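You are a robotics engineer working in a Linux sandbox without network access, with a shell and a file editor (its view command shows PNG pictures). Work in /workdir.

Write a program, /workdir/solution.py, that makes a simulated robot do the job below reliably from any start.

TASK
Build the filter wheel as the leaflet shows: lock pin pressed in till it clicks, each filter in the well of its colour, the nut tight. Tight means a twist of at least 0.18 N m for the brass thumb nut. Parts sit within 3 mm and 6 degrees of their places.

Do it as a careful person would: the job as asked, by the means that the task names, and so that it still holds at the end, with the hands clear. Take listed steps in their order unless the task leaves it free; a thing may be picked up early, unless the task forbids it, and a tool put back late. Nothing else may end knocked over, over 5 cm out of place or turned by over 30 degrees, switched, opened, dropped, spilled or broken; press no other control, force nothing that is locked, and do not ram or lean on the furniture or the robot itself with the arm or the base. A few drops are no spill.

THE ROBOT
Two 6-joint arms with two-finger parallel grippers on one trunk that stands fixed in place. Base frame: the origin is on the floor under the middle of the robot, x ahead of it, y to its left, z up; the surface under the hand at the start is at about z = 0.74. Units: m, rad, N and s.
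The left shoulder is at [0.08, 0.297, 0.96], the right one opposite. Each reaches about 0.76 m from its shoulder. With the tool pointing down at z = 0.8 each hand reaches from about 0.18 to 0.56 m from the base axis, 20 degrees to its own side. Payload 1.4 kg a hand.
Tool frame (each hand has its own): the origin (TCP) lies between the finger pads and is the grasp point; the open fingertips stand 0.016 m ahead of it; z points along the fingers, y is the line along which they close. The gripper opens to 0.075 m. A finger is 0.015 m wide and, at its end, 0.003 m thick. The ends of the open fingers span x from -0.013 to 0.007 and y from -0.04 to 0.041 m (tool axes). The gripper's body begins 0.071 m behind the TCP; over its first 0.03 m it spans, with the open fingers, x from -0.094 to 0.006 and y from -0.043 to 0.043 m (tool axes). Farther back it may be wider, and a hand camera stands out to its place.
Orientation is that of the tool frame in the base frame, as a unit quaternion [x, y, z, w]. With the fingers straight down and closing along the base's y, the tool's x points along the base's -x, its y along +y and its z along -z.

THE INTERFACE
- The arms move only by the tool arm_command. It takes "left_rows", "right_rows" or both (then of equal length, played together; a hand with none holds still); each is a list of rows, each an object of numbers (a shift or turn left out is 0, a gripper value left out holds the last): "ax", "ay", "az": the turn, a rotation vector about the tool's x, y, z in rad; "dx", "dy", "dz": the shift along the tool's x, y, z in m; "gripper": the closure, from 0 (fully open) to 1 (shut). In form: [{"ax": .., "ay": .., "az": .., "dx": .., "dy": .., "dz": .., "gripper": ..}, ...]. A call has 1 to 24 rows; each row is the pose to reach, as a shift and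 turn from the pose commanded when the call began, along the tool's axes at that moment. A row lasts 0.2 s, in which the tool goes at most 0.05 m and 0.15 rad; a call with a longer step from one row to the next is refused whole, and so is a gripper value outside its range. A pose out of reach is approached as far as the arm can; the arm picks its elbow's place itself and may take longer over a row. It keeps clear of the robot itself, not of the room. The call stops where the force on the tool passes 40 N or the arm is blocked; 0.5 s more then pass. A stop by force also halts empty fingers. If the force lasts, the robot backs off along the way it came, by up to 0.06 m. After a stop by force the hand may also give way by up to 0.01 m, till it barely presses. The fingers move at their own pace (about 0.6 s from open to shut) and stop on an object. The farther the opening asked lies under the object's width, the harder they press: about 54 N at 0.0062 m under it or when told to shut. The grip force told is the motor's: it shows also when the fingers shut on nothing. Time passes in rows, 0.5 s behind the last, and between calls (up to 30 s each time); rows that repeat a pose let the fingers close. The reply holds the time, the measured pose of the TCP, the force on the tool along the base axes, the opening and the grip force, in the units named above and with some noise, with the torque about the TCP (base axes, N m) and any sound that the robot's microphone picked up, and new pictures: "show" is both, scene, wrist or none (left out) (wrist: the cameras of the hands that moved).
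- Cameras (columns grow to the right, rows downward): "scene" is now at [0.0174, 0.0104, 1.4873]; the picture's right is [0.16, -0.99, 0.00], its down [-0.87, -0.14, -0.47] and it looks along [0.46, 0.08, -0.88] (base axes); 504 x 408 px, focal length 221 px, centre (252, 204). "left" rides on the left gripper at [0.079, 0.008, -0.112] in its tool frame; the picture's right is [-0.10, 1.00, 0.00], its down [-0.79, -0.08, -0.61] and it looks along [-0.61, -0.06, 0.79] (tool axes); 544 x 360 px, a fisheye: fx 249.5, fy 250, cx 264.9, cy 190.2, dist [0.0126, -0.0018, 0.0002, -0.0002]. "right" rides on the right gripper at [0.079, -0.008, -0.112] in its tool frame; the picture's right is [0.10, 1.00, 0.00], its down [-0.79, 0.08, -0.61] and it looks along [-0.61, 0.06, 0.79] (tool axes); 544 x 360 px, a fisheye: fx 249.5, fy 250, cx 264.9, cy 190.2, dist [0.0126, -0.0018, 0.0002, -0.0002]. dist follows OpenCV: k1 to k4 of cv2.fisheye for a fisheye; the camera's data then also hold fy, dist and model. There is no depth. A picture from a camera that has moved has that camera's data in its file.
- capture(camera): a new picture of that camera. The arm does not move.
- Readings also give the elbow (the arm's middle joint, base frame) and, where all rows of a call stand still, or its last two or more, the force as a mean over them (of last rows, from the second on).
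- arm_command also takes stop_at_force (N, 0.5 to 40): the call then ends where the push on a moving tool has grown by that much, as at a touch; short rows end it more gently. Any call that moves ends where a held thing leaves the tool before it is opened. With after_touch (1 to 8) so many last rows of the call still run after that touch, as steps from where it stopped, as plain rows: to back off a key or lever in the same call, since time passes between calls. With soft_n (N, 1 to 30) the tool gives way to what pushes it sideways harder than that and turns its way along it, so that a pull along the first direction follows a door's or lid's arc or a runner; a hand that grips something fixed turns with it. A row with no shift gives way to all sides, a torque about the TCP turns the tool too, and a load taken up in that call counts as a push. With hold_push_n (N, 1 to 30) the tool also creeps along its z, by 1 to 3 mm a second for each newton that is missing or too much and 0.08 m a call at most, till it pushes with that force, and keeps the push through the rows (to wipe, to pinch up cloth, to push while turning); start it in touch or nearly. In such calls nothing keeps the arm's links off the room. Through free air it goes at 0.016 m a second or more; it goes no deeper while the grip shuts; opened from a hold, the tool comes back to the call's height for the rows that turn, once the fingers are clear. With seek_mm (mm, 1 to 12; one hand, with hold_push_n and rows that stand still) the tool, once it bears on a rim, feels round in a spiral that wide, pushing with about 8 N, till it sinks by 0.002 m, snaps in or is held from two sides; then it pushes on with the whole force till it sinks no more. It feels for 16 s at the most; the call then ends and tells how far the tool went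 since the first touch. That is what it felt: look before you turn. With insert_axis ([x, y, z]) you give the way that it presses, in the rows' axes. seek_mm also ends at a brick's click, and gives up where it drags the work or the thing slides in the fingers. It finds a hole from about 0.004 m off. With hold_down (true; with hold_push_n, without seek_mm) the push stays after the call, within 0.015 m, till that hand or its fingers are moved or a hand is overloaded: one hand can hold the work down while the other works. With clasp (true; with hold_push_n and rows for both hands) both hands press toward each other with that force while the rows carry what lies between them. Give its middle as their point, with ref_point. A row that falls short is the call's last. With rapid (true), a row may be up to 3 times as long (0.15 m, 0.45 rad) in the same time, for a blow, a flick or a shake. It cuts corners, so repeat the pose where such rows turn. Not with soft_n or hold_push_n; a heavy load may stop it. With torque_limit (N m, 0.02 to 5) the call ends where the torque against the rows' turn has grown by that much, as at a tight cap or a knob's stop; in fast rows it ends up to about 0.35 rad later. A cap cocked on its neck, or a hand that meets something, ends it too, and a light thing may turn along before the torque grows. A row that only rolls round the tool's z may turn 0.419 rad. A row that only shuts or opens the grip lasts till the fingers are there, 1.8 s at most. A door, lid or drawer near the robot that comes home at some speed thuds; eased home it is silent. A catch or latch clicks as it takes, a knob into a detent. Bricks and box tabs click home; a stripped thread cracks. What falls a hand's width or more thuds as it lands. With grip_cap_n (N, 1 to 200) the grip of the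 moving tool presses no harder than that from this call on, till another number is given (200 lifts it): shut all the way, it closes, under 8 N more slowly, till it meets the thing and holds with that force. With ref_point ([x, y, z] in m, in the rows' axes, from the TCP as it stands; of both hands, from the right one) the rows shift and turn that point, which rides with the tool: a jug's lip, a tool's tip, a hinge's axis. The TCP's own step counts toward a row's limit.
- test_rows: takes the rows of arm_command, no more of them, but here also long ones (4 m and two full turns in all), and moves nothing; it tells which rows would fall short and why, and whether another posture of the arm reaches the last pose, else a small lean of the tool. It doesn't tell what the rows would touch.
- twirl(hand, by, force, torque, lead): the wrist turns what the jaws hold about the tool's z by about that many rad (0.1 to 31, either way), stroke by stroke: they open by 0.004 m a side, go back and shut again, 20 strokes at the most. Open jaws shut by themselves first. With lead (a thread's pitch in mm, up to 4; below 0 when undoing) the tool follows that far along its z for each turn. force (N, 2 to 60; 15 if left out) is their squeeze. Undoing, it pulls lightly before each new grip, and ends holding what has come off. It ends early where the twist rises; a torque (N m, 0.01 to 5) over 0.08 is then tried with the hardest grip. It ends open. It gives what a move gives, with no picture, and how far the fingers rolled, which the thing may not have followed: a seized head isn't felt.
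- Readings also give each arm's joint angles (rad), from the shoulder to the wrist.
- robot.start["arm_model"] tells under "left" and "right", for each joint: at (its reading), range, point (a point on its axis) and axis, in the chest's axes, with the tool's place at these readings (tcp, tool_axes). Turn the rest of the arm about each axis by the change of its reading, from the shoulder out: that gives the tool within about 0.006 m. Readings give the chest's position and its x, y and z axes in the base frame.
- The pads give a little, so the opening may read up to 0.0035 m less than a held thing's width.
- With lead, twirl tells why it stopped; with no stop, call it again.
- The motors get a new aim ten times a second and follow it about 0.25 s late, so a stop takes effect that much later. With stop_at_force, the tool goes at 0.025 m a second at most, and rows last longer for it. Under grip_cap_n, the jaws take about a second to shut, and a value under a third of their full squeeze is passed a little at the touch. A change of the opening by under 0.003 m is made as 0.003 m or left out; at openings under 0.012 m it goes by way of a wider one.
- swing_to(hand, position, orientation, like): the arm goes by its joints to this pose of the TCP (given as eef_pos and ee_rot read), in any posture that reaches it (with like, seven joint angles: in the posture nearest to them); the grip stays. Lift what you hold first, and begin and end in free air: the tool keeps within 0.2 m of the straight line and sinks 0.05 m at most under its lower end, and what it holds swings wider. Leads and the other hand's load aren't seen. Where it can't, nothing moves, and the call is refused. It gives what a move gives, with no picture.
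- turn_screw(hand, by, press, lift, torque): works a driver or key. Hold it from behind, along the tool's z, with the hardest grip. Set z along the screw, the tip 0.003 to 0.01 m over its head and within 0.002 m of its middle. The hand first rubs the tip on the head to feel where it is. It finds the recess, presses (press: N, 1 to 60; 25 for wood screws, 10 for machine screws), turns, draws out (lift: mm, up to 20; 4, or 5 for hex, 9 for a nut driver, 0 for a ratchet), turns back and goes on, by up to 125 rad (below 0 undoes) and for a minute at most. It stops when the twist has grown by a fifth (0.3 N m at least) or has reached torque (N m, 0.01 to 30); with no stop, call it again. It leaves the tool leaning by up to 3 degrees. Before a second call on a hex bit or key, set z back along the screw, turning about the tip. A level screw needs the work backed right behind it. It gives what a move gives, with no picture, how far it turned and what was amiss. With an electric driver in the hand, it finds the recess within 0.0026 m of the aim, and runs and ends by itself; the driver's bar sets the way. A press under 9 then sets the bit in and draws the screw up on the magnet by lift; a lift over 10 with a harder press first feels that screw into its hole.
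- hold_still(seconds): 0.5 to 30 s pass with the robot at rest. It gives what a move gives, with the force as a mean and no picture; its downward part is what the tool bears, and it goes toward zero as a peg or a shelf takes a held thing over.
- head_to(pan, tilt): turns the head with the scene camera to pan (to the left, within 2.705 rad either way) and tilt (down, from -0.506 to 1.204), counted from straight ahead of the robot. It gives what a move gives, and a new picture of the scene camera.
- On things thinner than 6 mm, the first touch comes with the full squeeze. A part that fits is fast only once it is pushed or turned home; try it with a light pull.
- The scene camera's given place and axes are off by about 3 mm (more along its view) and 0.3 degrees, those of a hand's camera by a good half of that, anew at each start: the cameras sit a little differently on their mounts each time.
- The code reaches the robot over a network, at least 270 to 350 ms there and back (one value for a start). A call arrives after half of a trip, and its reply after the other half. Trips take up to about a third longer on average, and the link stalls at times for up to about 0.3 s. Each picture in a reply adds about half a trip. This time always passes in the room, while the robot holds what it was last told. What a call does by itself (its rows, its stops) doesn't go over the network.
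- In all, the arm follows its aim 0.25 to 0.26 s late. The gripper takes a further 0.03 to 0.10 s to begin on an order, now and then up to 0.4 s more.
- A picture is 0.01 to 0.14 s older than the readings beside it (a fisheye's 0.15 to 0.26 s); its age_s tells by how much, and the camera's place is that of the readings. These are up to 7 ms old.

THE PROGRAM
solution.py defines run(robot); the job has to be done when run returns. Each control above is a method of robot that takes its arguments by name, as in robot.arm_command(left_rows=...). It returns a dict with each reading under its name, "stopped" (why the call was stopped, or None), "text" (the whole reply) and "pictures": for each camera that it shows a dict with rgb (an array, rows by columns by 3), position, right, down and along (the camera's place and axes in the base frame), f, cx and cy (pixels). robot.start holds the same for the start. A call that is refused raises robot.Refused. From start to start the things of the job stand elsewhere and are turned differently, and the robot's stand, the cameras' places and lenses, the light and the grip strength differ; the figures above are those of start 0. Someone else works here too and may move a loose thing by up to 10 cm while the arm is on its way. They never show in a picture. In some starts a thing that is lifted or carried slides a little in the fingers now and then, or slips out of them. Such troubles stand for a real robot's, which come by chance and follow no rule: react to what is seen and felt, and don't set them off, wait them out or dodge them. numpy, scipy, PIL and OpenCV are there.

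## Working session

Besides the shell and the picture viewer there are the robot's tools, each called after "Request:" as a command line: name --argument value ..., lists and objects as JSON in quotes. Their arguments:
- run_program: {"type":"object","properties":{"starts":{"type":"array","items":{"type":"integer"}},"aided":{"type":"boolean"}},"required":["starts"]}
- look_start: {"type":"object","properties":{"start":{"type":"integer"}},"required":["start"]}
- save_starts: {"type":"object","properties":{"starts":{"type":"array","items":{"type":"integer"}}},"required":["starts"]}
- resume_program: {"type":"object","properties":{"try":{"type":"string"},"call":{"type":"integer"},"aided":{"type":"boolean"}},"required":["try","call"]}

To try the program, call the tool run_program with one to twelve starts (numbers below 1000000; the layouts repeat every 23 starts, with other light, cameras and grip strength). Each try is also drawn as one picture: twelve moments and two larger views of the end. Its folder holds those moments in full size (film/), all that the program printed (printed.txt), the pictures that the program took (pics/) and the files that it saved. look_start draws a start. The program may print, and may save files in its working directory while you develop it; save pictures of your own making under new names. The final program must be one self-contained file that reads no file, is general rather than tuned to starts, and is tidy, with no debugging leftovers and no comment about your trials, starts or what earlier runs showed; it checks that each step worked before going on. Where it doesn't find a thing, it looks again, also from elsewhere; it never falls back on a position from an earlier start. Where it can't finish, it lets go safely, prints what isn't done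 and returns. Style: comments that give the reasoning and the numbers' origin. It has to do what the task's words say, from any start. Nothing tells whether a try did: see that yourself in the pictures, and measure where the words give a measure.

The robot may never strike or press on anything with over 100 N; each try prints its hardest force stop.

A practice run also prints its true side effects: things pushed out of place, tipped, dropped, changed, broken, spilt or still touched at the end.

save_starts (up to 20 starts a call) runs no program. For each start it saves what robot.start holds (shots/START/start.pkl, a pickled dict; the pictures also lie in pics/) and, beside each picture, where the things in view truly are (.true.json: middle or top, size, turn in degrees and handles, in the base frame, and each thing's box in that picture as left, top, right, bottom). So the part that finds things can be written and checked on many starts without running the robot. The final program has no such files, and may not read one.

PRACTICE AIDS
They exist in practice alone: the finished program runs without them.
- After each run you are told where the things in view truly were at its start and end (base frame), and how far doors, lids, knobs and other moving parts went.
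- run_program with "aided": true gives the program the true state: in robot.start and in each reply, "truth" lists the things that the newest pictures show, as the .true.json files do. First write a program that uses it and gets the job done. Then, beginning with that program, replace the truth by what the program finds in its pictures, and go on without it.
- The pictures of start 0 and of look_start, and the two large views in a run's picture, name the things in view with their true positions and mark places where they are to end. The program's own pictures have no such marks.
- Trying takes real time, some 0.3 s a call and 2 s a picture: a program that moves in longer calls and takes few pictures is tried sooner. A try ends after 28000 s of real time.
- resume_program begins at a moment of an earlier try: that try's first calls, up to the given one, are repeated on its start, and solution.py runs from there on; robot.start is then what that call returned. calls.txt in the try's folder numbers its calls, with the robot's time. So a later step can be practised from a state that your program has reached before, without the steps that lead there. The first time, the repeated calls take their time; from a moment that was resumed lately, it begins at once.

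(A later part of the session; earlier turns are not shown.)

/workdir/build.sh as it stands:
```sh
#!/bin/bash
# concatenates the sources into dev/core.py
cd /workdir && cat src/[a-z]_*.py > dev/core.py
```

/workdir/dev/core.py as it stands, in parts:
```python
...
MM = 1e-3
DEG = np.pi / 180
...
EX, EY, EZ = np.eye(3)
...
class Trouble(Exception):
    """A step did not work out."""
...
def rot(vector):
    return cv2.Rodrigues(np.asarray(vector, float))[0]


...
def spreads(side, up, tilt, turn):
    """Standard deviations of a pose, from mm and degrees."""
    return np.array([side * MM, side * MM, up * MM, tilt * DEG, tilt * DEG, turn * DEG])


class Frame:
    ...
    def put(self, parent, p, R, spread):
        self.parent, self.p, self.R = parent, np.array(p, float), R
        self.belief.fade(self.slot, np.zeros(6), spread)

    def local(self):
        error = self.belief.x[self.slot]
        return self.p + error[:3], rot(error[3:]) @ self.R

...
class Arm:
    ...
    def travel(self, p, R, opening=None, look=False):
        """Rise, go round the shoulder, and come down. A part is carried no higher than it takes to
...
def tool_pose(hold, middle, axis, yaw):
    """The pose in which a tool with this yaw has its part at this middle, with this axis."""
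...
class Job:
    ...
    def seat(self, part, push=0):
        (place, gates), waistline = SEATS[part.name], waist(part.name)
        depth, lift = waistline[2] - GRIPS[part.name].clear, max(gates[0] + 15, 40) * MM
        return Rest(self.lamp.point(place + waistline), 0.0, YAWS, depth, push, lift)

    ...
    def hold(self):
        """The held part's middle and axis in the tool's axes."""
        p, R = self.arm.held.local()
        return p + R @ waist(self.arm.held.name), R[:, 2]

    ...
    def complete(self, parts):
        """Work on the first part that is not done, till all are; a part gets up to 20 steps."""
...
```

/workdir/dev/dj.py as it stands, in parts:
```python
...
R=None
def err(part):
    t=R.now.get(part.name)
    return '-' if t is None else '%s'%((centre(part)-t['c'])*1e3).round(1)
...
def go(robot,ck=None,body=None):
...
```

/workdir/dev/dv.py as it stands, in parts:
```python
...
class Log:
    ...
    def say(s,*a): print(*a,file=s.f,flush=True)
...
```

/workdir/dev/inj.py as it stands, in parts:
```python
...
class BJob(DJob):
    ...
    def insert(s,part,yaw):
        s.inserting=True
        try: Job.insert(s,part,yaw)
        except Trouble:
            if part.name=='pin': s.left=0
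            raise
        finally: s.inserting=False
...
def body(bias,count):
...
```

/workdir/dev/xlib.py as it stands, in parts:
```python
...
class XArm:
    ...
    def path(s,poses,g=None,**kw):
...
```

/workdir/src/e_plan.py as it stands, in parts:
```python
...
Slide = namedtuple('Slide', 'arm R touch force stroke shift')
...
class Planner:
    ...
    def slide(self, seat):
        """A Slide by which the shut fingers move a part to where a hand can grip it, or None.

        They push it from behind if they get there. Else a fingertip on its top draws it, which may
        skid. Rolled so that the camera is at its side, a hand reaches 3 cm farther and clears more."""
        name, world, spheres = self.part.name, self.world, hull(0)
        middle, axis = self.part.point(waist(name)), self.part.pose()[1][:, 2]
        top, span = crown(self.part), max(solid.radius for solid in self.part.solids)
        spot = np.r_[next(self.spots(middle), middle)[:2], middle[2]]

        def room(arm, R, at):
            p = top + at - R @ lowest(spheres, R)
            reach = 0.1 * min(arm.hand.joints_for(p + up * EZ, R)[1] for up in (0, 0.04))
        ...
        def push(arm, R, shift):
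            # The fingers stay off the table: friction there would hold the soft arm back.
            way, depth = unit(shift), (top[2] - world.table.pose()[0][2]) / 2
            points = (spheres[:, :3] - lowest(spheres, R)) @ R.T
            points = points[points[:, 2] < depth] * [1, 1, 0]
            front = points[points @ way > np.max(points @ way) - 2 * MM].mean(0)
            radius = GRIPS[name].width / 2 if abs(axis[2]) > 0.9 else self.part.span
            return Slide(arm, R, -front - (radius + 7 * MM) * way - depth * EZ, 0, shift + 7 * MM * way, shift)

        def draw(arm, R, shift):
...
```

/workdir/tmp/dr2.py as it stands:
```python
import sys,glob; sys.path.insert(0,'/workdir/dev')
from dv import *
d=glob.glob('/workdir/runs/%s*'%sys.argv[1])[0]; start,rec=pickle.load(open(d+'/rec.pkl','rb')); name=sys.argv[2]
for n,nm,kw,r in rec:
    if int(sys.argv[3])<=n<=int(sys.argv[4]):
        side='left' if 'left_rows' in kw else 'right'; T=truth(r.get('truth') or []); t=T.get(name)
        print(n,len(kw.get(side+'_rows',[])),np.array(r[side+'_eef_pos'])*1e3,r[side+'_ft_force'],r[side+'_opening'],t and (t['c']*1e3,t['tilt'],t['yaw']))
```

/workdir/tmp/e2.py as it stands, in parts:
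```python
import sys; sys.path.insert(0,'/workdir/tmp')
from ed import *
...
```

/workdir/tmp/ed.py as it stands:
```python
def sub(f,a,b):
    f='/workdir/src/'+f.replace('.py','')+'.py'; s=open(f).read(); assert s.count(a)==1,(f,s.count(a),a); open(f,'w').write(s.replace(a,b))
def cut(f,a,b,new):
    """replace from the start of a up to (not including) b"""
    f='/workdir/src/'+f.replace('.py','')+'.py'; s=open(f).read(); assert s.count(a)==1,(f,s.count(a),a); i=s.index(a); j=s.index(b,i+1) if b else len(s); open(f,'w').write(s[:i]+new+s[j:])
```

```bash
cd /workdir; ./L 062; python tmp/dr2.py 062 washer 250 290 | cut -c1-150
```

```text
STEP washer #248 err [ 2. -0.  1.]
 SLIDE right [11.23 29.04 -4.78] 0 [ -25.53 -144.77    0.  ] [ -24.31 -137.87    0.  ] lean 58 [ 757. -159.  745.]
  stroke #261 [ 2.4 -0.7  1. ] [ 754. -201.  745.] 0
  slid [ 2.4 -0.7  1. ] [ 754. -201.  745.] 0
STEP washer #261 err [ 2. -1.  1.]
 SLIDE right [ 26.76 -17.92  -4.79] 0 [-36.    30.21   0.  ] [-30.64  25.71   0.  ] lean 53 [ 754. -201.  745.]
  stroke #271 [ 2.9 -0.6  1. ] [ 736. -175.  745.] 0
  slid [ 2.9 -0.6  1. ] [ 736. -175.  745.] 0
STEP washer #271 err [ 3. -1.  1.]
 SLIDE right [35.26 13.77 -4.8 ] 0 [-47.  -0.   0.] [-40.  -0.   0.] lean 53 [ 736. -175.  745.]
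  confirm #275 washer 0.79 shows 0.38 [ 2.8 -0.3  1. ]
  stroke #280 [ 2.6 -0.7  1. ] [ 715. -175.  745.] 0
  slid [ 2.6 -0.7  1. ] [ 715. -175.  745.] 0
STEP washer #280 err [ 3. -1.  1.]
 grip right merit 1.3 tilt 0>0 to [0.53 0.07 0.83]
  held #288 lean 50 open 34.0 agr 0.77 err [ 1.8 -0.8  1. ] tilt 0 true 0
  above #294 bel [-0.6 -0.6 26.5] t0 true [-1.1 -0.7 27. ] t1 agr 0.76 lamp 0.83
  lower #295 bel [ 0.3 -0.1  4.5] t1 true [0.  0.2 5. ] t1 agr 0.71 lamp 0.82
  above #295 bel [ 0.3 -0.1  4.5] t1 true [0.  0.2 5. ] t1 agr 0.71 lamp 0.82
  lower #296 bel [ 0.1  0.1 -0.7] t0 true [ 0.   0.2 -0. ] t1 agr 0.82 lamp 0.82
  seated washer True 0.58 #299 bel [-0.2 -0.3 -0.3] t0 true [ 0.   0.2 -0. ] t0 agr 0.82 lamp 0.80
  seated washer True 0.59 #303 bel [-0.1 -0.6 -0.5] t0 true [ 0.   0.2 -0. ] t0 agr 0.89 lamp 0.88
END ok done 12 calls 304 real 275 | tur [0.1 0.2 0. ] t0 pin [-0.5  0.1 -0.5] t0 pur [ 0.1  0.8 -0.2] t0 blu [ 0.5  0.  -0.2] t0 gre [ 0.5  0.4 -0.2] t0 yel [-0.   0.6 -0.2] t0 ora [-0.5  0.4 -0.2] t0
250 24 [242.5 504.6 994.6] [1.8, 1.4, 1.3] 0.0486 (array([ 757., -159.,  745.]), 0, -62.0)
251 2 [230.1 506.7 997.1] [0.2, 0.0, -0.1] 0.0486 (array([ 757., -159.,  745.]), 0, -62.0)
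252 24 [ 661.  -392.9  853.2] [-4.0, 1.0, -0.1] 0.0598 (array([ 757., -159.,  745.]), 0, -62.0)
253 13 [ 757.6 -133.6  858.1] [-3.4, -0.4, 0.2] 0.0598 (array([ 757., -159.,  745.]), 0, -62.0)
254 8 [ 758.1 -132.6  815.5] [-1.3, -0.6, 0.5] 0.0598 (array([ 757., -159.,  745.]), 0, -62.0)
255 7 [ 757.4 -132.4  786.7] [-0.6, -0.7, -0.6] 0.0598 (array([ 757., -159.,  745.]), 0, -62.0)
256 4 [ 757.4 -131.9  786.2] [-1.4, 0.1, 0.5] 0.0 (array([ 757., -159.,  745.]), 0, -62.0)
257 20 [ 757.4 -130.9  757.2] [-1.0, -0.4, 1.9] 0.0 (array([ 757., -159.,  745.]), 0, -62.0)
258 24 [ 735.2 -248.5  754.3] [1.8, 0.5, -1.0] 0.0 (array([ 754., -201.,  745.]), 0, -64.0)
259 8 [ 731.5 -276.4  752.6] [3.5, 1.1, -1.3] 0.0 (array([ 754., -201.,  745.]), 0, -64.0)
260 6 [ 732.1 -275.   787.9] [1.2, 1.2, -1.4] 0.0 (array([ 754., -201.,  745.]), 0, -64.0)
261 6 [ 731.4 -275.3  787.1] [0.7, 0.2, -0.8] 0.0598 (array([ 754., -201.,  745.]), 0, -64.0)
262 8 [ 730.5 -275.6  845.8] [0.0, 0.0, -0.1] 0.0598 (array([ 754., -201.,  745.]), 0, -64.0)
263 24 [ 722.6 -246.6  845. ] [-4.0, -0.2, 0.7] 0.0598 (array([ 754., -201.,  745.]), 0, -64.0)
264 18 [ 772.9 -224.3  857.6] [-7.6, -1.5, 1.4] 0.0598 (array([ 754., -201.,  745.]), 0, -64.0)
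265 8 [ 774.1 -223.6  819.1] [-0.3, -0.6, -0.3] 0.0598 (array([ 754., -201.,  745.]), 0, -64.0)
266 7 [ 772.9 -223.6  793.9] [0.8, 0.1, 0.0] 0.0598 (array([ 754., -201.,  745.]), 0, -64.0)
267 4 [ 772.1 -223.4  790.5] [-6.0, -1.1, 0.9] 0.0 (array([ 754., -201.,  745.]), 0, -64.0)
268 20 [ 772.9 -222.7  761.7] [0.6, -0.7, 0.5] 0.0 (array([ 754., -201.,  745.]), 0, -64.0)
269 12 [ 738.7 -193.8  760.4] [3.8, 0.2, -1.1] 0.0 (array([ 737., -175.,  745.]), 0, -66.0)
270 6 [ 739.5 -195.8  795.8] [3.0, 0.7, -1.6] 0.0 (array([ 736., -175.,  745.]), 0, -66.0)
271 6 [ 738.9 -194.4  796.2] [1.5, -0.1, -0.8] 0.0605 (array([ 736., -175.,  745.]), 0, -66.0)
272 7 [ 737.9 -194.6  847.2] [0.4, -1.0, -1.3] 0.0605 (array([ 736., -175.,  745.]), 0, -66.0)
273 6 [ 764.2 -169.4  857.7] [-6.9, -0.3, 0.2] 0.0605 (array([ 736., -175.,  745.]), 0, -66.0)
274 8 [ 764.6 -167.3  817.6] [-0.5, 0.7, 0.8] 0.0605 (array([ 736., -175.,  745.]), 0, -66.0)
275 7 [ 763.8 -166.8  788.3] [-0.4, 0.5, -0.4] 0.0605 (array([ 736., -175.,  745.]), 0, -66.0)
276 4 [ 763.8 -166.9  788. ] [-0.6, -0.6, 0.4] 0.0 (array([ 736., -175.,  745.]), 0, -66.0)
277 20 [ 763.3 -165.2  759.7] [-1.4, -1.7, 0.2] 0.0 (array([ 736., -175.,  745.]), 0, -66.0)
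278 12 [ 720.1 -167.   760.5] [-2.4, -1.0, 2.8] 0.0 (array([ 715., -175.,  745.]), 0, -68.0)
279 6 [ 720.6 -167.5  796.4] [1.7, -0.7, -0.7] 0.0 (array([ 715., -175.,  745.]), 0, -68.0)
280 6 [ 719.2 -167.9  794.9] [0.9, 0.4, -0.6] 0.0598 (array([ 715., -175.,  745.]), 0, -68.0)
281 7 [ 717.5 -167.6  846.2] [-3.9, -0.7, 0.6] 0.0598 (array([ 715., -175.,  745.]), 0, -68.0)
282 24 [ 711.2 -175.2  840.1] [4.7, 0.8, -0.6] 0.0459 (array([ 715., -175.,  745.]), 0, -68.0)
283 1 [ 710.8 -175.5  838.1] [-7.1, -1.4, 0.5] 0.0459 (array([ 715., -175.,  745.]), 0, -68.0)
284 6 [ 711.8 -175.5  823.5] [0.3, 0.2, 0.5] 0.0459 (array([ 715., -175.,  745.]), 0, -68.0)
285 8 [ 711.8 -176.5  786.6] [0.1, 0.7, 0.4] 0.0459 (array([ 715., -175.,  745.]), 0, -68.0)
286 15 [ 711.3 -178.   757. ] [-0.6, -0.3, -0.5] 0.0459 (array([ 715., -175.,  745.]), 0, -68.0)
287 4 [ 711.5 -178.4  757.1] [-0.2, 0.0, -0.8] 0.034 (array([ 716., -176.,  745.]), 0, -68.0)
288 3 [ 711.5 -178.4  757.1] [0.1, -0.2, 0.4] 0.034 (array([ 716., -176.,  745.]), 0, -68.0)
289 8 [ 711.6 -178.3  782.4] [0.8, -0.4, -1.1] 0.034 (array([ 716., -176.,  770.]), 0, -68.0)
290 4 [ 710.8 -178.3  782.1] [-0.8, 0.3, -0.5] 0.034 (array([ 715., -176.,  770.]), 0, -67.0)
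```

```bash
cd /workdir; cat > tmp/e3.py <<'EOF'
import sys; sys.path.insert(0,'/workdir/tmp')
from ed import *
sub('e_plan','''            return Slide(arm, R, -front - (radius + 7 * MM) * way - depth * EZ, 0, shift + 7 * MM * way, shift)
''','''            # They start 7 mm short of the part. After some 40 mm a round part slips off to the side.
            return Slide(arm, R, -front - (radius + 7 * MM) * way - depth * EZ, 0, 47 * MM * way, shift)
''')
sub('e_plan','''        They push it from behind if they get there. Else a fingertip on its top draws it, which may
        skid. Rolled''','''        They push it from behind if they get there. Else a fingertip on its top draws it, which
        skids. Rolled''')
EOF
python tmp/e3.py; ./build.sh; cat dev/inj.py; sed -n '/def slide(self, seat)/,/^def crown/p' src/e_plan.py
```

```text
"""Dev: a biased aim for the pin, to see the recovery."""
import dj; from dj import *
BIAS={62:(0,4),39:(0,-5),16:(0,8),5:(4,3)}
class BJob(DJob):
    bias=np.zeros(3); left=0
    def hold(s):
        p,a=Job.hold(s)
        if s.arm.held.name=='pin' and s.left>0 and getattr(s,'inserting',False):
            p=p-(s.lamp.pose()[1]@s.bias)@s.arm.hand.pose()[1]
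        return p,a
    def insert(s,part,yaw):
        s.inserting=True
        try: Job.insert(s,part,yaw)
        except Trouble:
            if part.name=='pin': s.left=0
            raise
        finally: s.inserting=False
    def lower(s,*a,**k):
        DJob.lower(s,*a,**k)
        if getattr(s,'inserting',False) and s.arm.held.name=='pin': s.left-=1
    def follow_turret(s):
        a=s.tab_miss(); R=dj.R
        try: Job.follow_turret(s)
        finally: R.say('  follow #%d %.1f -> %.1f true %.1f shows %.2f lamp %.2f'%(R.n,-a/DEG,-s.tab_miss()/DEG,wrap((R.T['turret']['yaw']-R.T['lamp']['yaw'])*DEG)/DEG,s.world.shows(s.arm.view,s.turret),s.arm.seen.get('lamp',-1)))
def body(bias,count):
    def go_(job,R):
        job.__class__=BJob; job.bias=np.r_[bias,0]*MM; job.left=count
        if not hasattr(job,'turret'): job.turret=job.parts['turret']
        if not job.done:
            job.world.survey(job.overview()); job.complete([job.parts[n] for n in STAGES[0]])
        job.complete([job.parts[n] for n in ('turret','pin')])
    return go_
    def slide(self, seat):
        """A Slide by which the shut fingers move a part to where a hand can grip it, or None.

        They push it from behind if they get there. Else a fingertip on its top draws it, which
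        skids. Rolled so that the camera is at its side, a hand reaches 3 cm farther and clears more."""
        name, world, spheres = self.part.name, self.world, hull(0)
        middle, axis = self.part.point(waist(name)), self.part.pose()[1][:, 2]
        top, span = crown(self.part), max(solid.radius for solid in self.part.solids)
        spot = np.r_[next(self.spots(middle), middle)[:2], middle[2]]

        def room(arm, R, at):
            p = top + at - R @ lowest(spheres, R)
            reach = 0.1 * min(arm.hand.joints_for(p + up * EZ, R)[1] for up in (0, 0.04))
            return min(reach, world.clearance(p, R, spheres, self.part)) if reach > 2 * MM else -1

        def helps(shift):
            if world.room(np.linspace(middle, middle + shift, 6)[1:], self.part).min() < span + 4 * MM:
                return False
            stops = rests(name, middle + shift, axis)
            leg = self.leg(stops, [seat]) or self.leg(stops, rests(name, spot, axis))
            return leg and leg.merit > self.GOOD

        def push(arm, R, shift):
            # The fingers stay off the table: friction there would hold the soft arm back.
            way, depth = unit(shift), (top[2] - world.table.pose()[0][2]) / 2
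            points = (spheres[:, :3] - lowest(spheres, R)) @ R.T
            points = points[points[:, 2] < depth] * [1, 1, 0]
            front = points[points @ way > np.max(points @ way) - 2 * MM].mean(0)
            radius = GRIPS[name].width / 2 if abs(axis[2]) > 0.9 else self.part.span
            # They start 7 mm short of the part. After some 40 mm a round part slips off to the side.
            return Slide(arm, R, -front - (radius + 7 * MM) * way - depth * EZ, 0, 47 * MM * way, shift)

        def draw(arm, R, shift):
            # A part tips once the finger is nearer its front edge than the part is tall. So the
            # finger starts behind the middle, and stops 3 mm short of there even if it skids.
            radius = GRIPS[name].width / 2 * abs(axis[2])
            length = np.clip(1.45 * radius - GRIPS[name].high - 3 * MM, 6 * MM, 14 * MM)
            return Slide(arm, R, -0.45 * radius * unit(shift), 4, length * unit(shift), shift)

        def merit(plan):
            arm, R, touch, force, _, shift = plan
            least = min(room(arm, R, touch + share * shift) for share in np.linspace(0, 1.2, 5))
            # The more upright a drawing finger, the better: beyond about 45 degrees its pad no longer touches.
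            lean = np.arccos(-R[2, 2]) / DEG if force else 0
            return min(least / MM, 7) - 0.3 * lean - 4 * arm.shunned(top, R) if least > 2 * MM else -np.inf

        ways = [(arm, attitude(heading(top - arm.chain.shoulder) + yaw * DEG, lean * DEG) @ rot(roll * DEG * EZ))
                for arm, yaw, lean, roll
                in itertools.product(self.arms, range(-30, 31, 10), range(18, 59, 5), range(-120, 121, 30))]
        ways = [way for way in ways if room(*way, 0) > 0]
        for move, length in itertools.product((push, draw), (0.04, 0.07, 0.1, 0.14)) if ways else ():
            shifts = filter(helps, (polar(length, yaw) for yaw in YAWS[::2] if np.cos(yaw) < 0.6))
            best = max((move(*way, shift) for shift in shifts for way in ways), key=merit, default=None)
            if best and np.isfinite(merit(best)):
                return best
        return None


def crown(part):
```

```bash
cd /workdir; python - <<'EOF'
import sys; sys.path.insert(0,'/workdir/tmp')
from ed import *
sub('e_plan','np.linspace(0, 1.2, 5)','np.linspace(0, 1.2, 7)')
EOF
./build.sh; cp dev/core.py tmp/sol_063.py
cat > solution.py <<'EOF'
import sys; sys.path.insert(0,'/workdir/dev')
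from dj import *
import inj
def run(robot): go(robot,ck='/workdir/runs/045_start62/ck59.pkl',body=inj.body((0,9),99))
EOF
ls runs/045_start62 | head -30; ls runs | grep -E "^04[5-6]"
```

```text
calls.txt
ck22.pkl
ck3.pkl
ck41.pkl
ck59.pkl
ck95.pkl
core_used.py
film
film.png
log.txt
pics
printed.txt
rec.pkl
solution.py
045_start50
045_start62
046_start62
```

Request:
resume_program --try "045_start62" --call 59 --aided true

```text
start 62: the program ran to its end; ended at 522 s after 74 calls; force stops 0; side effects: none; picture: runs/063_start62/film.png
truly, at the start (base frame, m): filter viewer lamp middle [0.476, 0.111, 0.792], turned -93.0 degrees; opal diffuser middle [0.419, 0.295, 0.746], turned 36.0 degrees; brass collar middle [0.482, 0.498, 0.747], turned -3.0 degrees; filter turret middle [0.566, 0.359, 0.757], turned 9.0 degrees; red filter cell middle [0.534, -0.203, 0.748], turned -149.0 degrees; orange filter cell middle [0.636, 0.166, 0.748], turned 155.0 degrees; yellow filter cell middle [0.641, -0.267, 0.748], turned 6.0 degrees; green filter cell middle [0.395, -0.394, 0.748], turned -116.0 degrees; blue filter cell middle [0.48, -0.045, 0.748], turned 169.0 degrees; purple filter cell middle [0.456, -0.257, 0.748], turned -53.0 degrees; keeper ring middle [0.427, -0.141, 0.747], turned 127.0 degrees; thick washer middle [0.612, -0.044, 0.745], turned -17.0 degrees; brass thumb nut middle [0.4, -0.264, 0.747], turned -88.0 degrees; lock pin middle [0.45, 0.552, 0.747], turned 111.0 degrees; pin holder middle [0.425, 0.425, 0.75], turned -90.0 degrees
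truly, at the end (base frame, m): filter viewer lamp middle [0.476, 0.111, 0.792], turned -93.0 degrees; filter turret middle [0.476, 0.102, 0.809], turned -93.0 degrees; red filter cell middle [0.534, -0.203, 0.748], turned -149.0 degrees; orange filter cell middle [0.636, 0.166, 0.748], turned 155.0 degrees; yellow filter cell middle [0.641, -0.267, 0.748], turned 6.0 degrees; green filter cell middle [0.395, -0.394, 0.748], turned -116.0 degrees; blue filter cell middle [0.48, -0.045, 0.748], turned 169.0 degrees; purple filter cell middle [0.456, -0.257, 0.748], turned -53.0 degrees; keeper ring middle [0.427, -0.141, 0.747], turned 127.0 degrees; thick washer middle [0.612, -0.044, 0.745], turned -17.0 degrees; brass thumb nut middle [0.4, -0.264, 0.747], turned -88.0 degrees; lock pin middle [0.472, 0.025, 0.798], turned 149.0 degrees; pin holder middle [0.425, 0.425, 0.75], turned -90.0 degrees; leaflet middle [0.8, 0.181, 0.873], turned -96.0 degrees
ok 4
```

```bash
cd /workdir; ./L 063
```

```text
STEP pin #59 err [ 1.  2. -0.]
  follow #62 72.2 -> 72.2 true 72.0 shows 0.60 lamp 0.79
 aligned #59-70 true 0.0
 grip left merit 1.4 tilt -90>0 to [0.47 0.03 0.81]
  held #80 lean -30 open 12.6 agr 0.68 err [ 1.6  3.6 -0.1] tilt 90 true 90
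  follow #84 -0.2 -> -0.3 true 0.0 shows 0.59 lamp 0.80
  follow #85 -0.3 -> -0.3 true 0.0 shows 0.62 lamp 0.76
  follow #86 -0.3 -> -0.3 true 0.0 shows 0.63 lamp 0.74
  follow #87 -0.3 -> -0.2 true 0.0 shows 0.61 lamp 0.75
  above #87 bel [-0.6  9.7 22.8] t0 true [-1.3  8.4 22.5] t1 agr 0.83 lamp 0.75
  lower #88 bel [ 0.3 11.7 14.6] t1 true [-0.4 10.5 14.5] t1 agr 0.79 lamp 0.73
  follow #89 -0.2 -> -0.1 true 0.0 shows 0.61 lamp 0.76
  follow #90 -0.1 -> -0.1 true 0.0 shows 0.62 lamp 0.76
  follow #91 -0.1 -> -0.2 true 0.0 shows 0.61 lamp 0.77
  above #91 bel [-0.2  7.5 23.9] t0 true [-1.2  5.4 23.5] t1 agr 0.81 lamp 0.77
  lower #92 bel [ 0.7 14.3 14.7] t1 true [-0.5 12.5 14.5] t1 agr 0.77 lamp 0.73
  follow #93 0.0 -> 1.8 true 2.0 shows 0.62 lamp 0.77
  follow #94 1.8 -> 1.8 true 2.0 shows 0.63 lamp 0.77
  follow #95 1.8 -> 1.7 true 2.0 shows 0.62 lamp 0.77
  above #95 bel [ 0.3 13.3 22.2] t0 true [-0.4 10.5 21.5] t2 agr 0.82 lamp 0.77
  lower #96 bel [ 2.5 14.4 14.7] t0 true [ 1.5 11.6 14.5] t1 agr 0.77 lamp 0.74
  follow #97 1.7 -> 1.7 true 2.0 shows 0.59 lamp 0.77
  above #97 bel [-0.6  9.7 25.6] t0 true [-1.2  6.4 25.5] t2 agr 0.82 lamp 0.77
  lower #98 bel [ 0.3 13.6 14.8] t1 true [-0.4 10.5 14.5] t1 agr 0.77 lamp 0.72
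  follow #99 1.7 -> 1.9 true 2.0 shows 0.61 lamp 0.77
  follow #100 1.9 -> 1.9 true 2.0 shows 0.63 lamp 0.78
  follow #101 1.9 -> 1.9 true 2.0 shows 0.63 lamp 0.78
  above #101 bel [-2.4 14.1 22.5] t0 true [-3.4 10.3 22.5] t2 agr 0.83 lamp 0.78
  lower #102 bel [ 0.4 15.8 14.8] t1 true [-0.5 12.5 14.5] t1 agr 0.79 lamp 0.72
  follow #103 1.9 -> 1.9 true 2.0 shows 0.61 lamp 0.77
  follow #104 2.0 -> 2.0 true 2.0 shows 0.62 lamp 0.78
  follow #105 2.0 -> 2.0 true 2.0 shows 0.59 lamp 0.76
  above #105 bel [ 2.5 13.2 26.3] t0 true [ 1.6  9.6 25.5] t2 agr 0.83 lamp 0.76
  lower #106 bel [ 2.3 15.6 15. ] t1 true [ 0.5 12.5 14.5] t1 agr 0.78 lamp 0.75
  follow #107 2.0 -> 2.0 true 2.0 shows 0.61 lamp 0.77
  above #107 bel [ 2.7 15.7 22.8] t0 true [ 1.5 12.6 22.5] t2 agr 0.82 lamp 0.77
  lower #108 bel [ 3.2 19.3 14.8] t1 true [ 1.3 15.6 14.5] t2 agr 0.77 lamp 0.73
  follow #109 1.9 -> 1.8 true 2.0 shows 0.66 lamp 0.78
  above #109 bel [-3.3  7.3 22.7] t0 true [-5.1  3.2 22.5] t3 agr 0.82 lamp 0.78
  lower #110 bel [ 2.   5.4 10.5] t0 true [ 0.   1.5 10.5] t4 agr 0.74 lamp 0.72
  above #110 bel [ 2.   5.4 10.5] t0 true [ 0.   1.5 10.5] t4 agr 0.74 lamp 0.72
  lower #111 bel [2.1 5.5 6.7] t1 true [0.  1.5 6.5] t4 agr 0.71 lamp 0.72
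  follow #111 1.6 -> 0.2 true 0.0 shows 0.58 lamp 0.72
  push 14 False #112 bel [2.  5.3 5.9] t0 true [0.  1.5 5.5] t4 agr 0.67 lamp 0.72
  seated pin True 0.89 #115 bel [-0.4  0.4  6.1] t0 true [0.  1.5 5.5] t3 agr 0.89 lamp 0.76
STEP pin #115 err [1. 2. 0.]
 grip left merit 2.4 tilt 0>0 to [0.47 0.03 0.81]
  held #122 lean -0 open 12.6 agr 0.70 err [ 2.7  1.8 -0.1] tilt 0 true 2
  push 19 False #123 bel [-0.4  0.2  3.9] t1 true [0.1 0.5 4.5] t1 agr 0.71 lamp 0.71
  push 24 True #124 bel [-0.2  0.  -0.8] t1 true [ 0.1  0.5 -0.5] t1 agr 0.70 lamp 0.70
  push 14 True #125 bel [-0.3 -0.  -0.5] t1 true [ 0.1  0.5 -0.5] t1 agr 0.71 lamp 0.70
>> The pin has clicked, under a push of 24 N.
  seated pin True 0.65 #128 bel [-0.4 -0.1 -0.1] t0 true [ 0.1  0.5 -0.5] t1 agr 0.83 lamp 0.69
  seated turret True 0.58 #131 bel [-0.3 -0.3 -0.4] t0 true [1.  0.5 0. ] t0 agr 0.76 lamp 0.84
  seated pin False 0.00 #131 bel [-0. -0.  0.] t0 true [ 0.1  0.5 -0.5] t1 agr -1.00 lamp 0.84
  seated pin True 0.78 #132 bel [-0.3 -0.1 -0.2] t0 true [ 0.1  0.5 -0.5] t1 agr 0.91 lamp 0.82
END ok done 4 calls 133 real 635 | col [ 0.  -0.1  0. ] t0 dif [0.7 0.9 0. ] t0 tur [1.  0.5 0. ] t0 pin [ 0.1  0.5 -0.5] t1 pur [415.6  25.3 -56.2] t0 blu [202.6 -13.8 -56.2] t0 gre [ 510.5 -106.5  -
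  #124  left=23 t 492.7 F [1.6, -1.4, 0.4] open 0.0124 59.6  heard: snap
```

```bash
cd /workdir; cat > solution.py <<'EOF'
import sys; sys.path.insert(0,'/workdir/dev')
import dj
from dj import *
def body(job,R):
    state={'n':1}
    orig=Job.insert
    def insert(s,part,yaw):
        if part.name=='pin' and state['n']>0:
            state['n']-=1
            s.arm.travel(*tool_pose(s.hold(), s.seat(part).middle+0.036*EZ, EZ, yaw), look=True)
            p,Rr=part.local()
            part.put(part.parent,p,rot(7*DEG*EY)@Rr,spreads(.5,.5,.15,1))
            raise Trouble('test')
        orig(s,part,yaw)
    Job.insert=insert
    sd=Job.set_down
    def set_down(s,rest,yaw):
        part=s.arm.held; R.say(' SETDOWN',rest.middle*1e3,rest.tilt/DEG,yaw/DEG); sd(s,rest,yaw); R.say('  set',err(part),R.T[part.name])
    Job.set_down=set_down
    job.complete([job.parts[n] for n in ('turret','pin')])
def run(robot): go(robot,ck='/workdir/runs/045_start62/ck59.pkl',body=body)
EOF
```

```text
(no output)
```

Request:
resume_program --try "045_start62" --call 59 --aided true

```text
start 62: the program ran to its end; ended at 536 s after 100 calls; force stops 0; side effects: none; picture: runs/064_start62/film.png
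truly, at the start (base frame, m): filter viewer lamp middle [0.476, 0.111, 0.792], turned -93.0 degrees; opal diffuser middle [0.419, 0.295, 0.746], turned 36.0 degrees; brass collar middle [0.482, 0.498, 0.747], turned -3.0 degrees; filter turret middle [0.566, 0.359, 0.757], turned 9.0 degrees; red filter cell middle [0.534, -0.203, 0.748], turned -149.0 degrees; orange filter cell middle [0.636, 0.166, 0.748], turned 155.0 degrees; yellow filter cell middle [0.641, -0.267, 0.748], turned 6.0 degrees; green filter cell middle [0.395, -0.394, 0.748], turned -116.0 degrees; blue filter cell middle [0.48, -0.045, 0.748], turned 169.0 degrees; purple filter cell middle [0.456, -0.257, 0.748], turned -53.0 degrees; keeper ring middle [0.427, -0.141, 0.747], turned 127.0 degrees; thick washer middle [0.612, -0.044, 0.745], turned -17.0 degrees; brass thumb nut middle [0.4, -0.264, 0.747], turned -88.0 degrees; lock pin middle [0.45, 0.552, 0.747], turned 111.0 degrees; pin holder middle [0.425, 0.425, 0.75], turned -90.0 degrees
truly, at the end (base frame, m): filter viewer lamp middle [0.476, 0.111, 0.792], turned -93.0 degrees; filter turret middle [0.476, 0.102, 0.809], turned -93.0 degrees; red filter cell middle [0.534, -0.203, 0.748], turned -149.0 degrees; orange filter cell middle [0.636, 0.166, 0.748], turned 155.0 degrees; yellow filter cell middle [0.641, -0.267, 0.748], turned 6.0 degrees; green filter cell middle [0.395, -0.394, 0.748], turned -116.0 degrees; blue filter cell middle [0.48, -0.045, 0.748], turned 169.0 degrees; purple filter cell middle [0.456, -0.257, 0.748], turned -53.0 degrees; keeper ring middle [0.427, -0.141, 0.747], turned 127.0 degrees; thick washer middle [0.612, -0.044, 0.745], turned -17.0 degrees; brass thumb nut middle [0.4, -0.264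, 0.747], turned -88.0 degrees; lock pin middle [0.472, 0.025, 0.798], turned -159.0 degrees; pin holder middle [0.425, 0.425, 0.75], turned -90.0 degrees; leaflet middle [0.8, 0.181, 0.873], turned -96.0 degrees
ok 4
```

```bash
cd /workdir; ./L 064 | grep -v follow
```

```text
STEP pin #59 err [ 1.  2. -0.]
 aligned #59-73 true 0.0
 grip left merit 1.4 tilt -90>0 to [0.47 0.03 0.81]
  held #83 lean -30 open 12.4 agr 0.69 err [ 2.   1.6 -0. ] tilt 90 true 90
>> Setback: test
RECOVER #88 test
 SETDOWN [390.   340.   746.96] -90.0 -50.0
  above #92 bel [-306.5 -100.   -32.5] t90 true [-310.8 -104.9  -21.5] t83 agr 0.69 lamp -1.00
  lower #93 bel [-307.4 -100.1  -61.8] t89 true [-311.8 -105.   -51.5] t82 agr 0.66 lamp -1.00
  set [2.  1.7 0. ] {'c': array([0.38, 0.34, 0.75]), 'yaw': -140.0, 'tilt': 90, 'z': [0.737, 0.757]}
STEP pin #100 err [0. 1. 0.]
 aligned #100-100 true 0.0
 grip left merit 2.0 tilt -90>-90 to [0.39 0.28 0.75]
  held #110 lean -0 open 12.4 agr 0.73 err [-0.2  1.9  0.1] tilt 90 true 90
 SETDOWN [390.   280.   747.08] -90.0 59.99999999999999
  above #114 bel [-249.6  -95.1  -32.2] t90 true [-243.1  -98.4  -24.5] t90 agr 0.66 lamp 0.81
  lower #115 bel [-250.1  -97.3  -59.6] t90 true [-244.  -100.4  -51.5] t90 agr 0.64 lamp 0.83
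  set [0.4 1.3 0.1] {'c': array([0.39, 0.27, 0.75]), 'yaw': -31.0, 'tilt': 90, 'z': [0.737, 0.757]}
STEP pin #119 err [0. 1. 0.]
 aligned #119-119 true 0.0
 grip left merit 1.2 tilt -90>0 to [0.47 0.03 0.81]
  held #127 lean -34 open 12.4 agr 0.69 err [0.6 1.5 0.1] tilt 90 true 90
  above #134 bel [-1.3 -0.5 23.6] t0 true [-0.8 -1.5 23.5] t1 agr 0.84 lamp 0.78
  lower #135 bel [-0.6 -0.4  8.5] t0 true [0.1 0.5 8.5] t2 agr 0.76 lamp 0.73
  above #135 bel [-0.6 -0.4  8.5] t0 true [0.1 0.5 8.5] t2 agr 0.76 lamp 0.73
  lower #136 bel [-0.7 -0.4  8.1] t0 true [0.1 0.5 8.5] t2 agr 0.73 lamp 0.71
  push 14 False #137 bel [-0.8 -0.4  5.4] t0 true [0.1 0.5 5.5] t2 agr 0.75 lamp 0.73
  seated pin True 0.89 #140 bel [-0.2  0.1  5.3] t0 true [0.1 0.5 5.5] t2 agr 0.90 lamp 0.76
STEP pin #140 err [ 1.  2. -0.]
 grip left merit 2.4 tilt 0>0 to [0.47 0.03 0.81]
  held #148 lean -0 open 12.4 agr 0.71 err [1.2 1.8 0. ] tilt 0 true 1
  push 19 False #149 bel [-0.4 -0.   3.8] t0 true [0.1 0.5 3.5] t1 agr 0.68 lamp 0.70
  push 24 True #150 bel [-0.4 -0.  -0.4] t0 true [ 0.1  0.5 -0.5] t1 agr 0.67 lamp 0.70
  push 14 True #151 bel [-0.3  0.1 -0.5] t1 true [ 0.1  0.5 -0.5] t0 agr 0.67 lamp 0.69
>> The pin has clicked, under a push of 24 N.
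  seated pin True 0.69 #154 bel [-0.4 -0.1 -0.1] t0 true [ 0.1  0.5 -0.5] t1 agr 0.86 lamp 0.68
  seated turret True 0.57 #157 bel [-0.4 -0.3 -0.5] t0 true [1.  0.5 0. ] t0 agr 0.77 lamp 0.85
  seated pin False 0.00 #157 bel [-0. -0. -0.] t0 true - agr -1.00 lamp 0.85
  seated pin True 0.62 #158 bel [-0.3 -0.2 -0.2] t0 true [ 0.1  0.5 -0.5] t1 agr 0.85 lamp 0.82
END ok done 4 calls 159 real 421 | tur [1.  0.5 0. ] t0 pin [ 0.1  0.5 -0.5] t1 pur [415.6  25.3 -56.2] t0 blu [202.6 -13.8 -56.2] t0 gre [ 510.5 -106.5  -56.2] t0 yel [325.8 158.6 -56.2] t0 ora [-106
  #150  left=23 t 507.4 F [-1.8, 0.2, -0.5] open 0.0124 59.9  heard: snap
```

```bash
cd /workdir; ./build.sh; cp dev/core.py solution.py; cp dev/core.py tmp/sol_065.py; sed -n 310,438p src/c_vision.py; awk 'length>120' solution.py; python -m pyflakes solution.py 2>&1 | head; grep -n -i -E "start [0-9]|trial|layout|earlier run|debug|TODO" solution.py
```

```text
        def likeness(seen, drawn, level=0.0):
            power = mean(np.sum(seen ** 2, axis=2)) - level + np.sum(weight * np.sum(drawn ** 2, axis=2))
            return 2 * mean(seen, drawn * weight[..., None]) / (power + 1e-3)

        lines = outlines(looks)
        agreement = likeness(outlines(patch), lines * np.linalg.norm(lines, axis=2, keepdims=True))
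        if shaded:
            level = sum(mean(plane) ** 2 for plane in cv2.split(patch))
            agreement = (2 * agreement + likeness(patch, looks - np.tensordot(weight, looks, 2), level)) / 3
        shifts = step * np.arange(-count, count + 1)
        return agreement, np.stack(np.meshgrid(shifts, shifts), -1)

    def edges(self, scene, k):
        """Points on the visible edges of the scene's k-th body, in its own axes, with their
        tangents and the step in colour to be expected across them."""
        body, p, R = scene[k]
        eye = self.camera.pose()[0]
        origin = (eye - p) @ R
        pixel = max(np.linalg.norm(body.middle - origin), 0.12) / self.lens.f[0]
        found = []
        for solid in body.solids:
            for points, tangents, outward, rounding in solid.curves(4 * pixel):
                sight = unit(points - origin)
                side = unit(np.cross(sight, tangents))
                if outward is None:     # a wall's outline: where the line of sight grazes it
                    back = rounding / np.linalg.norm(np.cross(points - origin, tangents), axis=1)[:, None]
                    side = side * np.sqrt(np.maximum(1 - back ** 2, 0)) - back * np.cross(tangents, side)
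                else:                   # a rounded edge: its outline if it has one, else its middle
                    facing = np.sum(side * outward, axis=1, keepdims=True)
                    side = np.where(np.abs(facing) > 0.7, side * np.sign(facing), outward)
                slack = np.full((len(points), 1), 0 if outward is None else rounding)
                found.append(np.hstack([points + rounding * side, tangents, slack]))
        points, tangents, slack = np.split(np.vstack(found), [3, 6], axis=1)
        world = p + points @ R.T
        pixels, normals, _ = self.across(world, tangents @ R.T)
        aside = normals * (1.2 + 0.5 * slack / pixel)
        depth, colour, _ = cast(scene, eye, self.rays(np.vstack([pixels, pixels - aside, pixels + aside])))
        _, before, after = np.split(colour, 3)
        contrast = np.linalg.norm(np.sqrt(after) - np.sqrt(before), axis=1)
        keep = depth[:len(points)] > np.linalg.norm(world - eye, axis=1) - 1.5 * MM - 1.5 * slack[:, 0]
        keep &= self.inside(pixels) & (contrast > 0.2)
        return points[keep], tangents[keep], unit(after - before)[keep]

    def across(self, points, tangents):
        """Pixels of edge points, the edge's normals there, and pixels per metre along those."""
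        slopes = self.slopes(points)
        normals = unit(np.einsum('nij,nj->ni', slopes, tangents))[:, ::-1] * [-1, 1]
        return self.project(points), normals, np.einsum('ni,nij->nj', normals, slopes)

    def measure(self, body, points, tangents, steps, reach):
        """Find the edges within reach px: sensitivities, misses in px, and trust (0 to 1)."""
        p, R = body.pose()
        world = p + points @ R.T
        pixels, normals, slopes = self.across(world, tangents @ R.T)
        offsets = np.arange(-reach - 1, reach + 1.01, 0.25)
        track = pixels[:, None] + offsets[:, None] * normals[:, None]
        along = (normals[:, ::-1] * [-1, 1])[:, None]
        profile = sum(sample(self.light, track + k * along, cv2.INTER_CUBIC) for k in (-1, 0, 1)) / 3
        rise = np.einsum('nsc,nc->ns', profile[:, 4:] - profile[:, :-4], steps)
        if body.name == 'washer':       # bright steel, or dull grey
            rise = np.abs(rise)
        before, peak, after = rise[:, :-2], rise[:, 1:-1], rise[:, 2:]
        offsets = offsets[3:-3]
        score = np.where((peak >= before) & (peak > after), peak, 0) * np.exp(-(offsets / reach) ** 2)
        best = np.arange(len(points)), score.argmax(1)
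        a, b, c = before[best], peak[best], after[best]
        miss = offsets[best[1]] + 0.125 * np.clip((a - c) / (a - 2 * b + c - 1e-9), -1, 1)
        if body.span < 0.06:    # blur would pass for a change of size, so its distance is left alone
            sight = unit(p + R @ body.middle - self.camera.pose()[0])
            slopes = slopes - np.outer(slopes @ sight, sight)
        # Grain grows about as the root of the brightness.
        strength = np.maximum(b, 0) * (score[best] > 0) / np.sqrt(np.abs(profile).mean((1, 2)) + 0.02)
        return self.sensitivity(body, world, slopes), miss, np.clip(strength / 0.25 - 0.2, 0, 1)


Find = namedtuple('Find', 'score place yaw tilt')


class World:
    """The parts, the hands and the cameras, as far as the pictures have shown them."""

    def __init__(self, start):
        self.belief = Belief()
        self.table = Frame(self.belief, None, TABLE * EZ, np.eye(3), spreads(0, 2, 0, 0))
        self.head = Frame(self.belief, None, np.zeros(3), np.eye(3), np.zeros(6))
        self.hands = {side: Hand(self.belief, start, side) for side in ('left', 'right')}
        self.parts = {name: Body(self.belief, name) for name in SHAPES}

    def head_view(self, picture):
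        self.head.put(None, picture['position'], camera_axes(picture), spreads(3, 4, 0.3, 0.3))
        return View(picture, self.head)

    def scene(self, view=None):
        things = [part for part in self.parts.values() if part.known]
        if view is not None and view.camera.parent is not None:
            things.append(view.camera.parent)
        return [(thing, *thing.pose()) for thing in things]

    @staticmethod
    def resting(name, place, yaw, tilt):
        """A part's pose over the table, when it rests on a level surface at this place."""
        R = rot(yaw * EZ) @ rot(-tilt * EY)
        return (place + underside(name, tilt) * EZ - R @ waist(name) if tilt else place), R

    def lay(self, part, place, yaw, tilt=0.0):
        """Take it that a part rests there. On top of other things it may well be askew."""
        part.loose = spreads(10, 0.1, 0.1, 10) if place[2] == 0 else spreads(6, 5, 12, 12)
        part.put(self.table, *self.resting(part.name, place, yaw, tilt), part.loose)
        part.known = True

    def grasp(self, part, hand):
        """Shut jaws have centred the part and squared its axis; it may yet pivot or slide in them."""
        # The pin is too light to pivot, and blur makes its small head look turned by some degrees.
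        pivot = 0.15 * DEG if part.name == 'pin' else 1 * DEG
        part.attach(hand, np.array([0.4 * MM, 2 * MM, 0.4 * MM, 2 * DEG, pivot, 2 * DEG]))
        part.loose = np.array([3 * MM, 0.3 * MM, 3 * MM, 1 * DEG, 8 * pivot, 1 * DEG])
        p, R = part.local()
        lever, H = R @ waist(part.name), np.zeros((2, len(self.belief.x)))
        H[:, part.slot] = np.r_[EY, np.cross(lever, EY)], np.r_[0 * EY, np.cross(R[:, 2], EY)]
        miss = -np.array([p[1] + lever[1], R[1, 2]])
        self.belief.P = self.belief.solve(self.belief.x.copy(), H, miss, np.array([0.2 * MM, 0.5 * DEG]) ** -2)

    def candidates(self, view, part, low, high, tilt=0.0, level=0.0):
        """Search a rectangle for a part resting at a level over the table: a list of Finds."""
        eye, top = view.camera.pose()[0], self.table.pose()[0]
        p, R = self.resting(part.name, level * EZ, 0, tilt)
        height = top[2] + (level if part.name == 'leaflet' else (p + R @ part.middle)[2])
        turns = part.name in ('lamp', 'turret') or np.sin(tilt) > 0.5
python3.13: No module named pyflakes
1492:            # They start 7 mm short of the part. After some 40 mm a round part slips off to the side.
```

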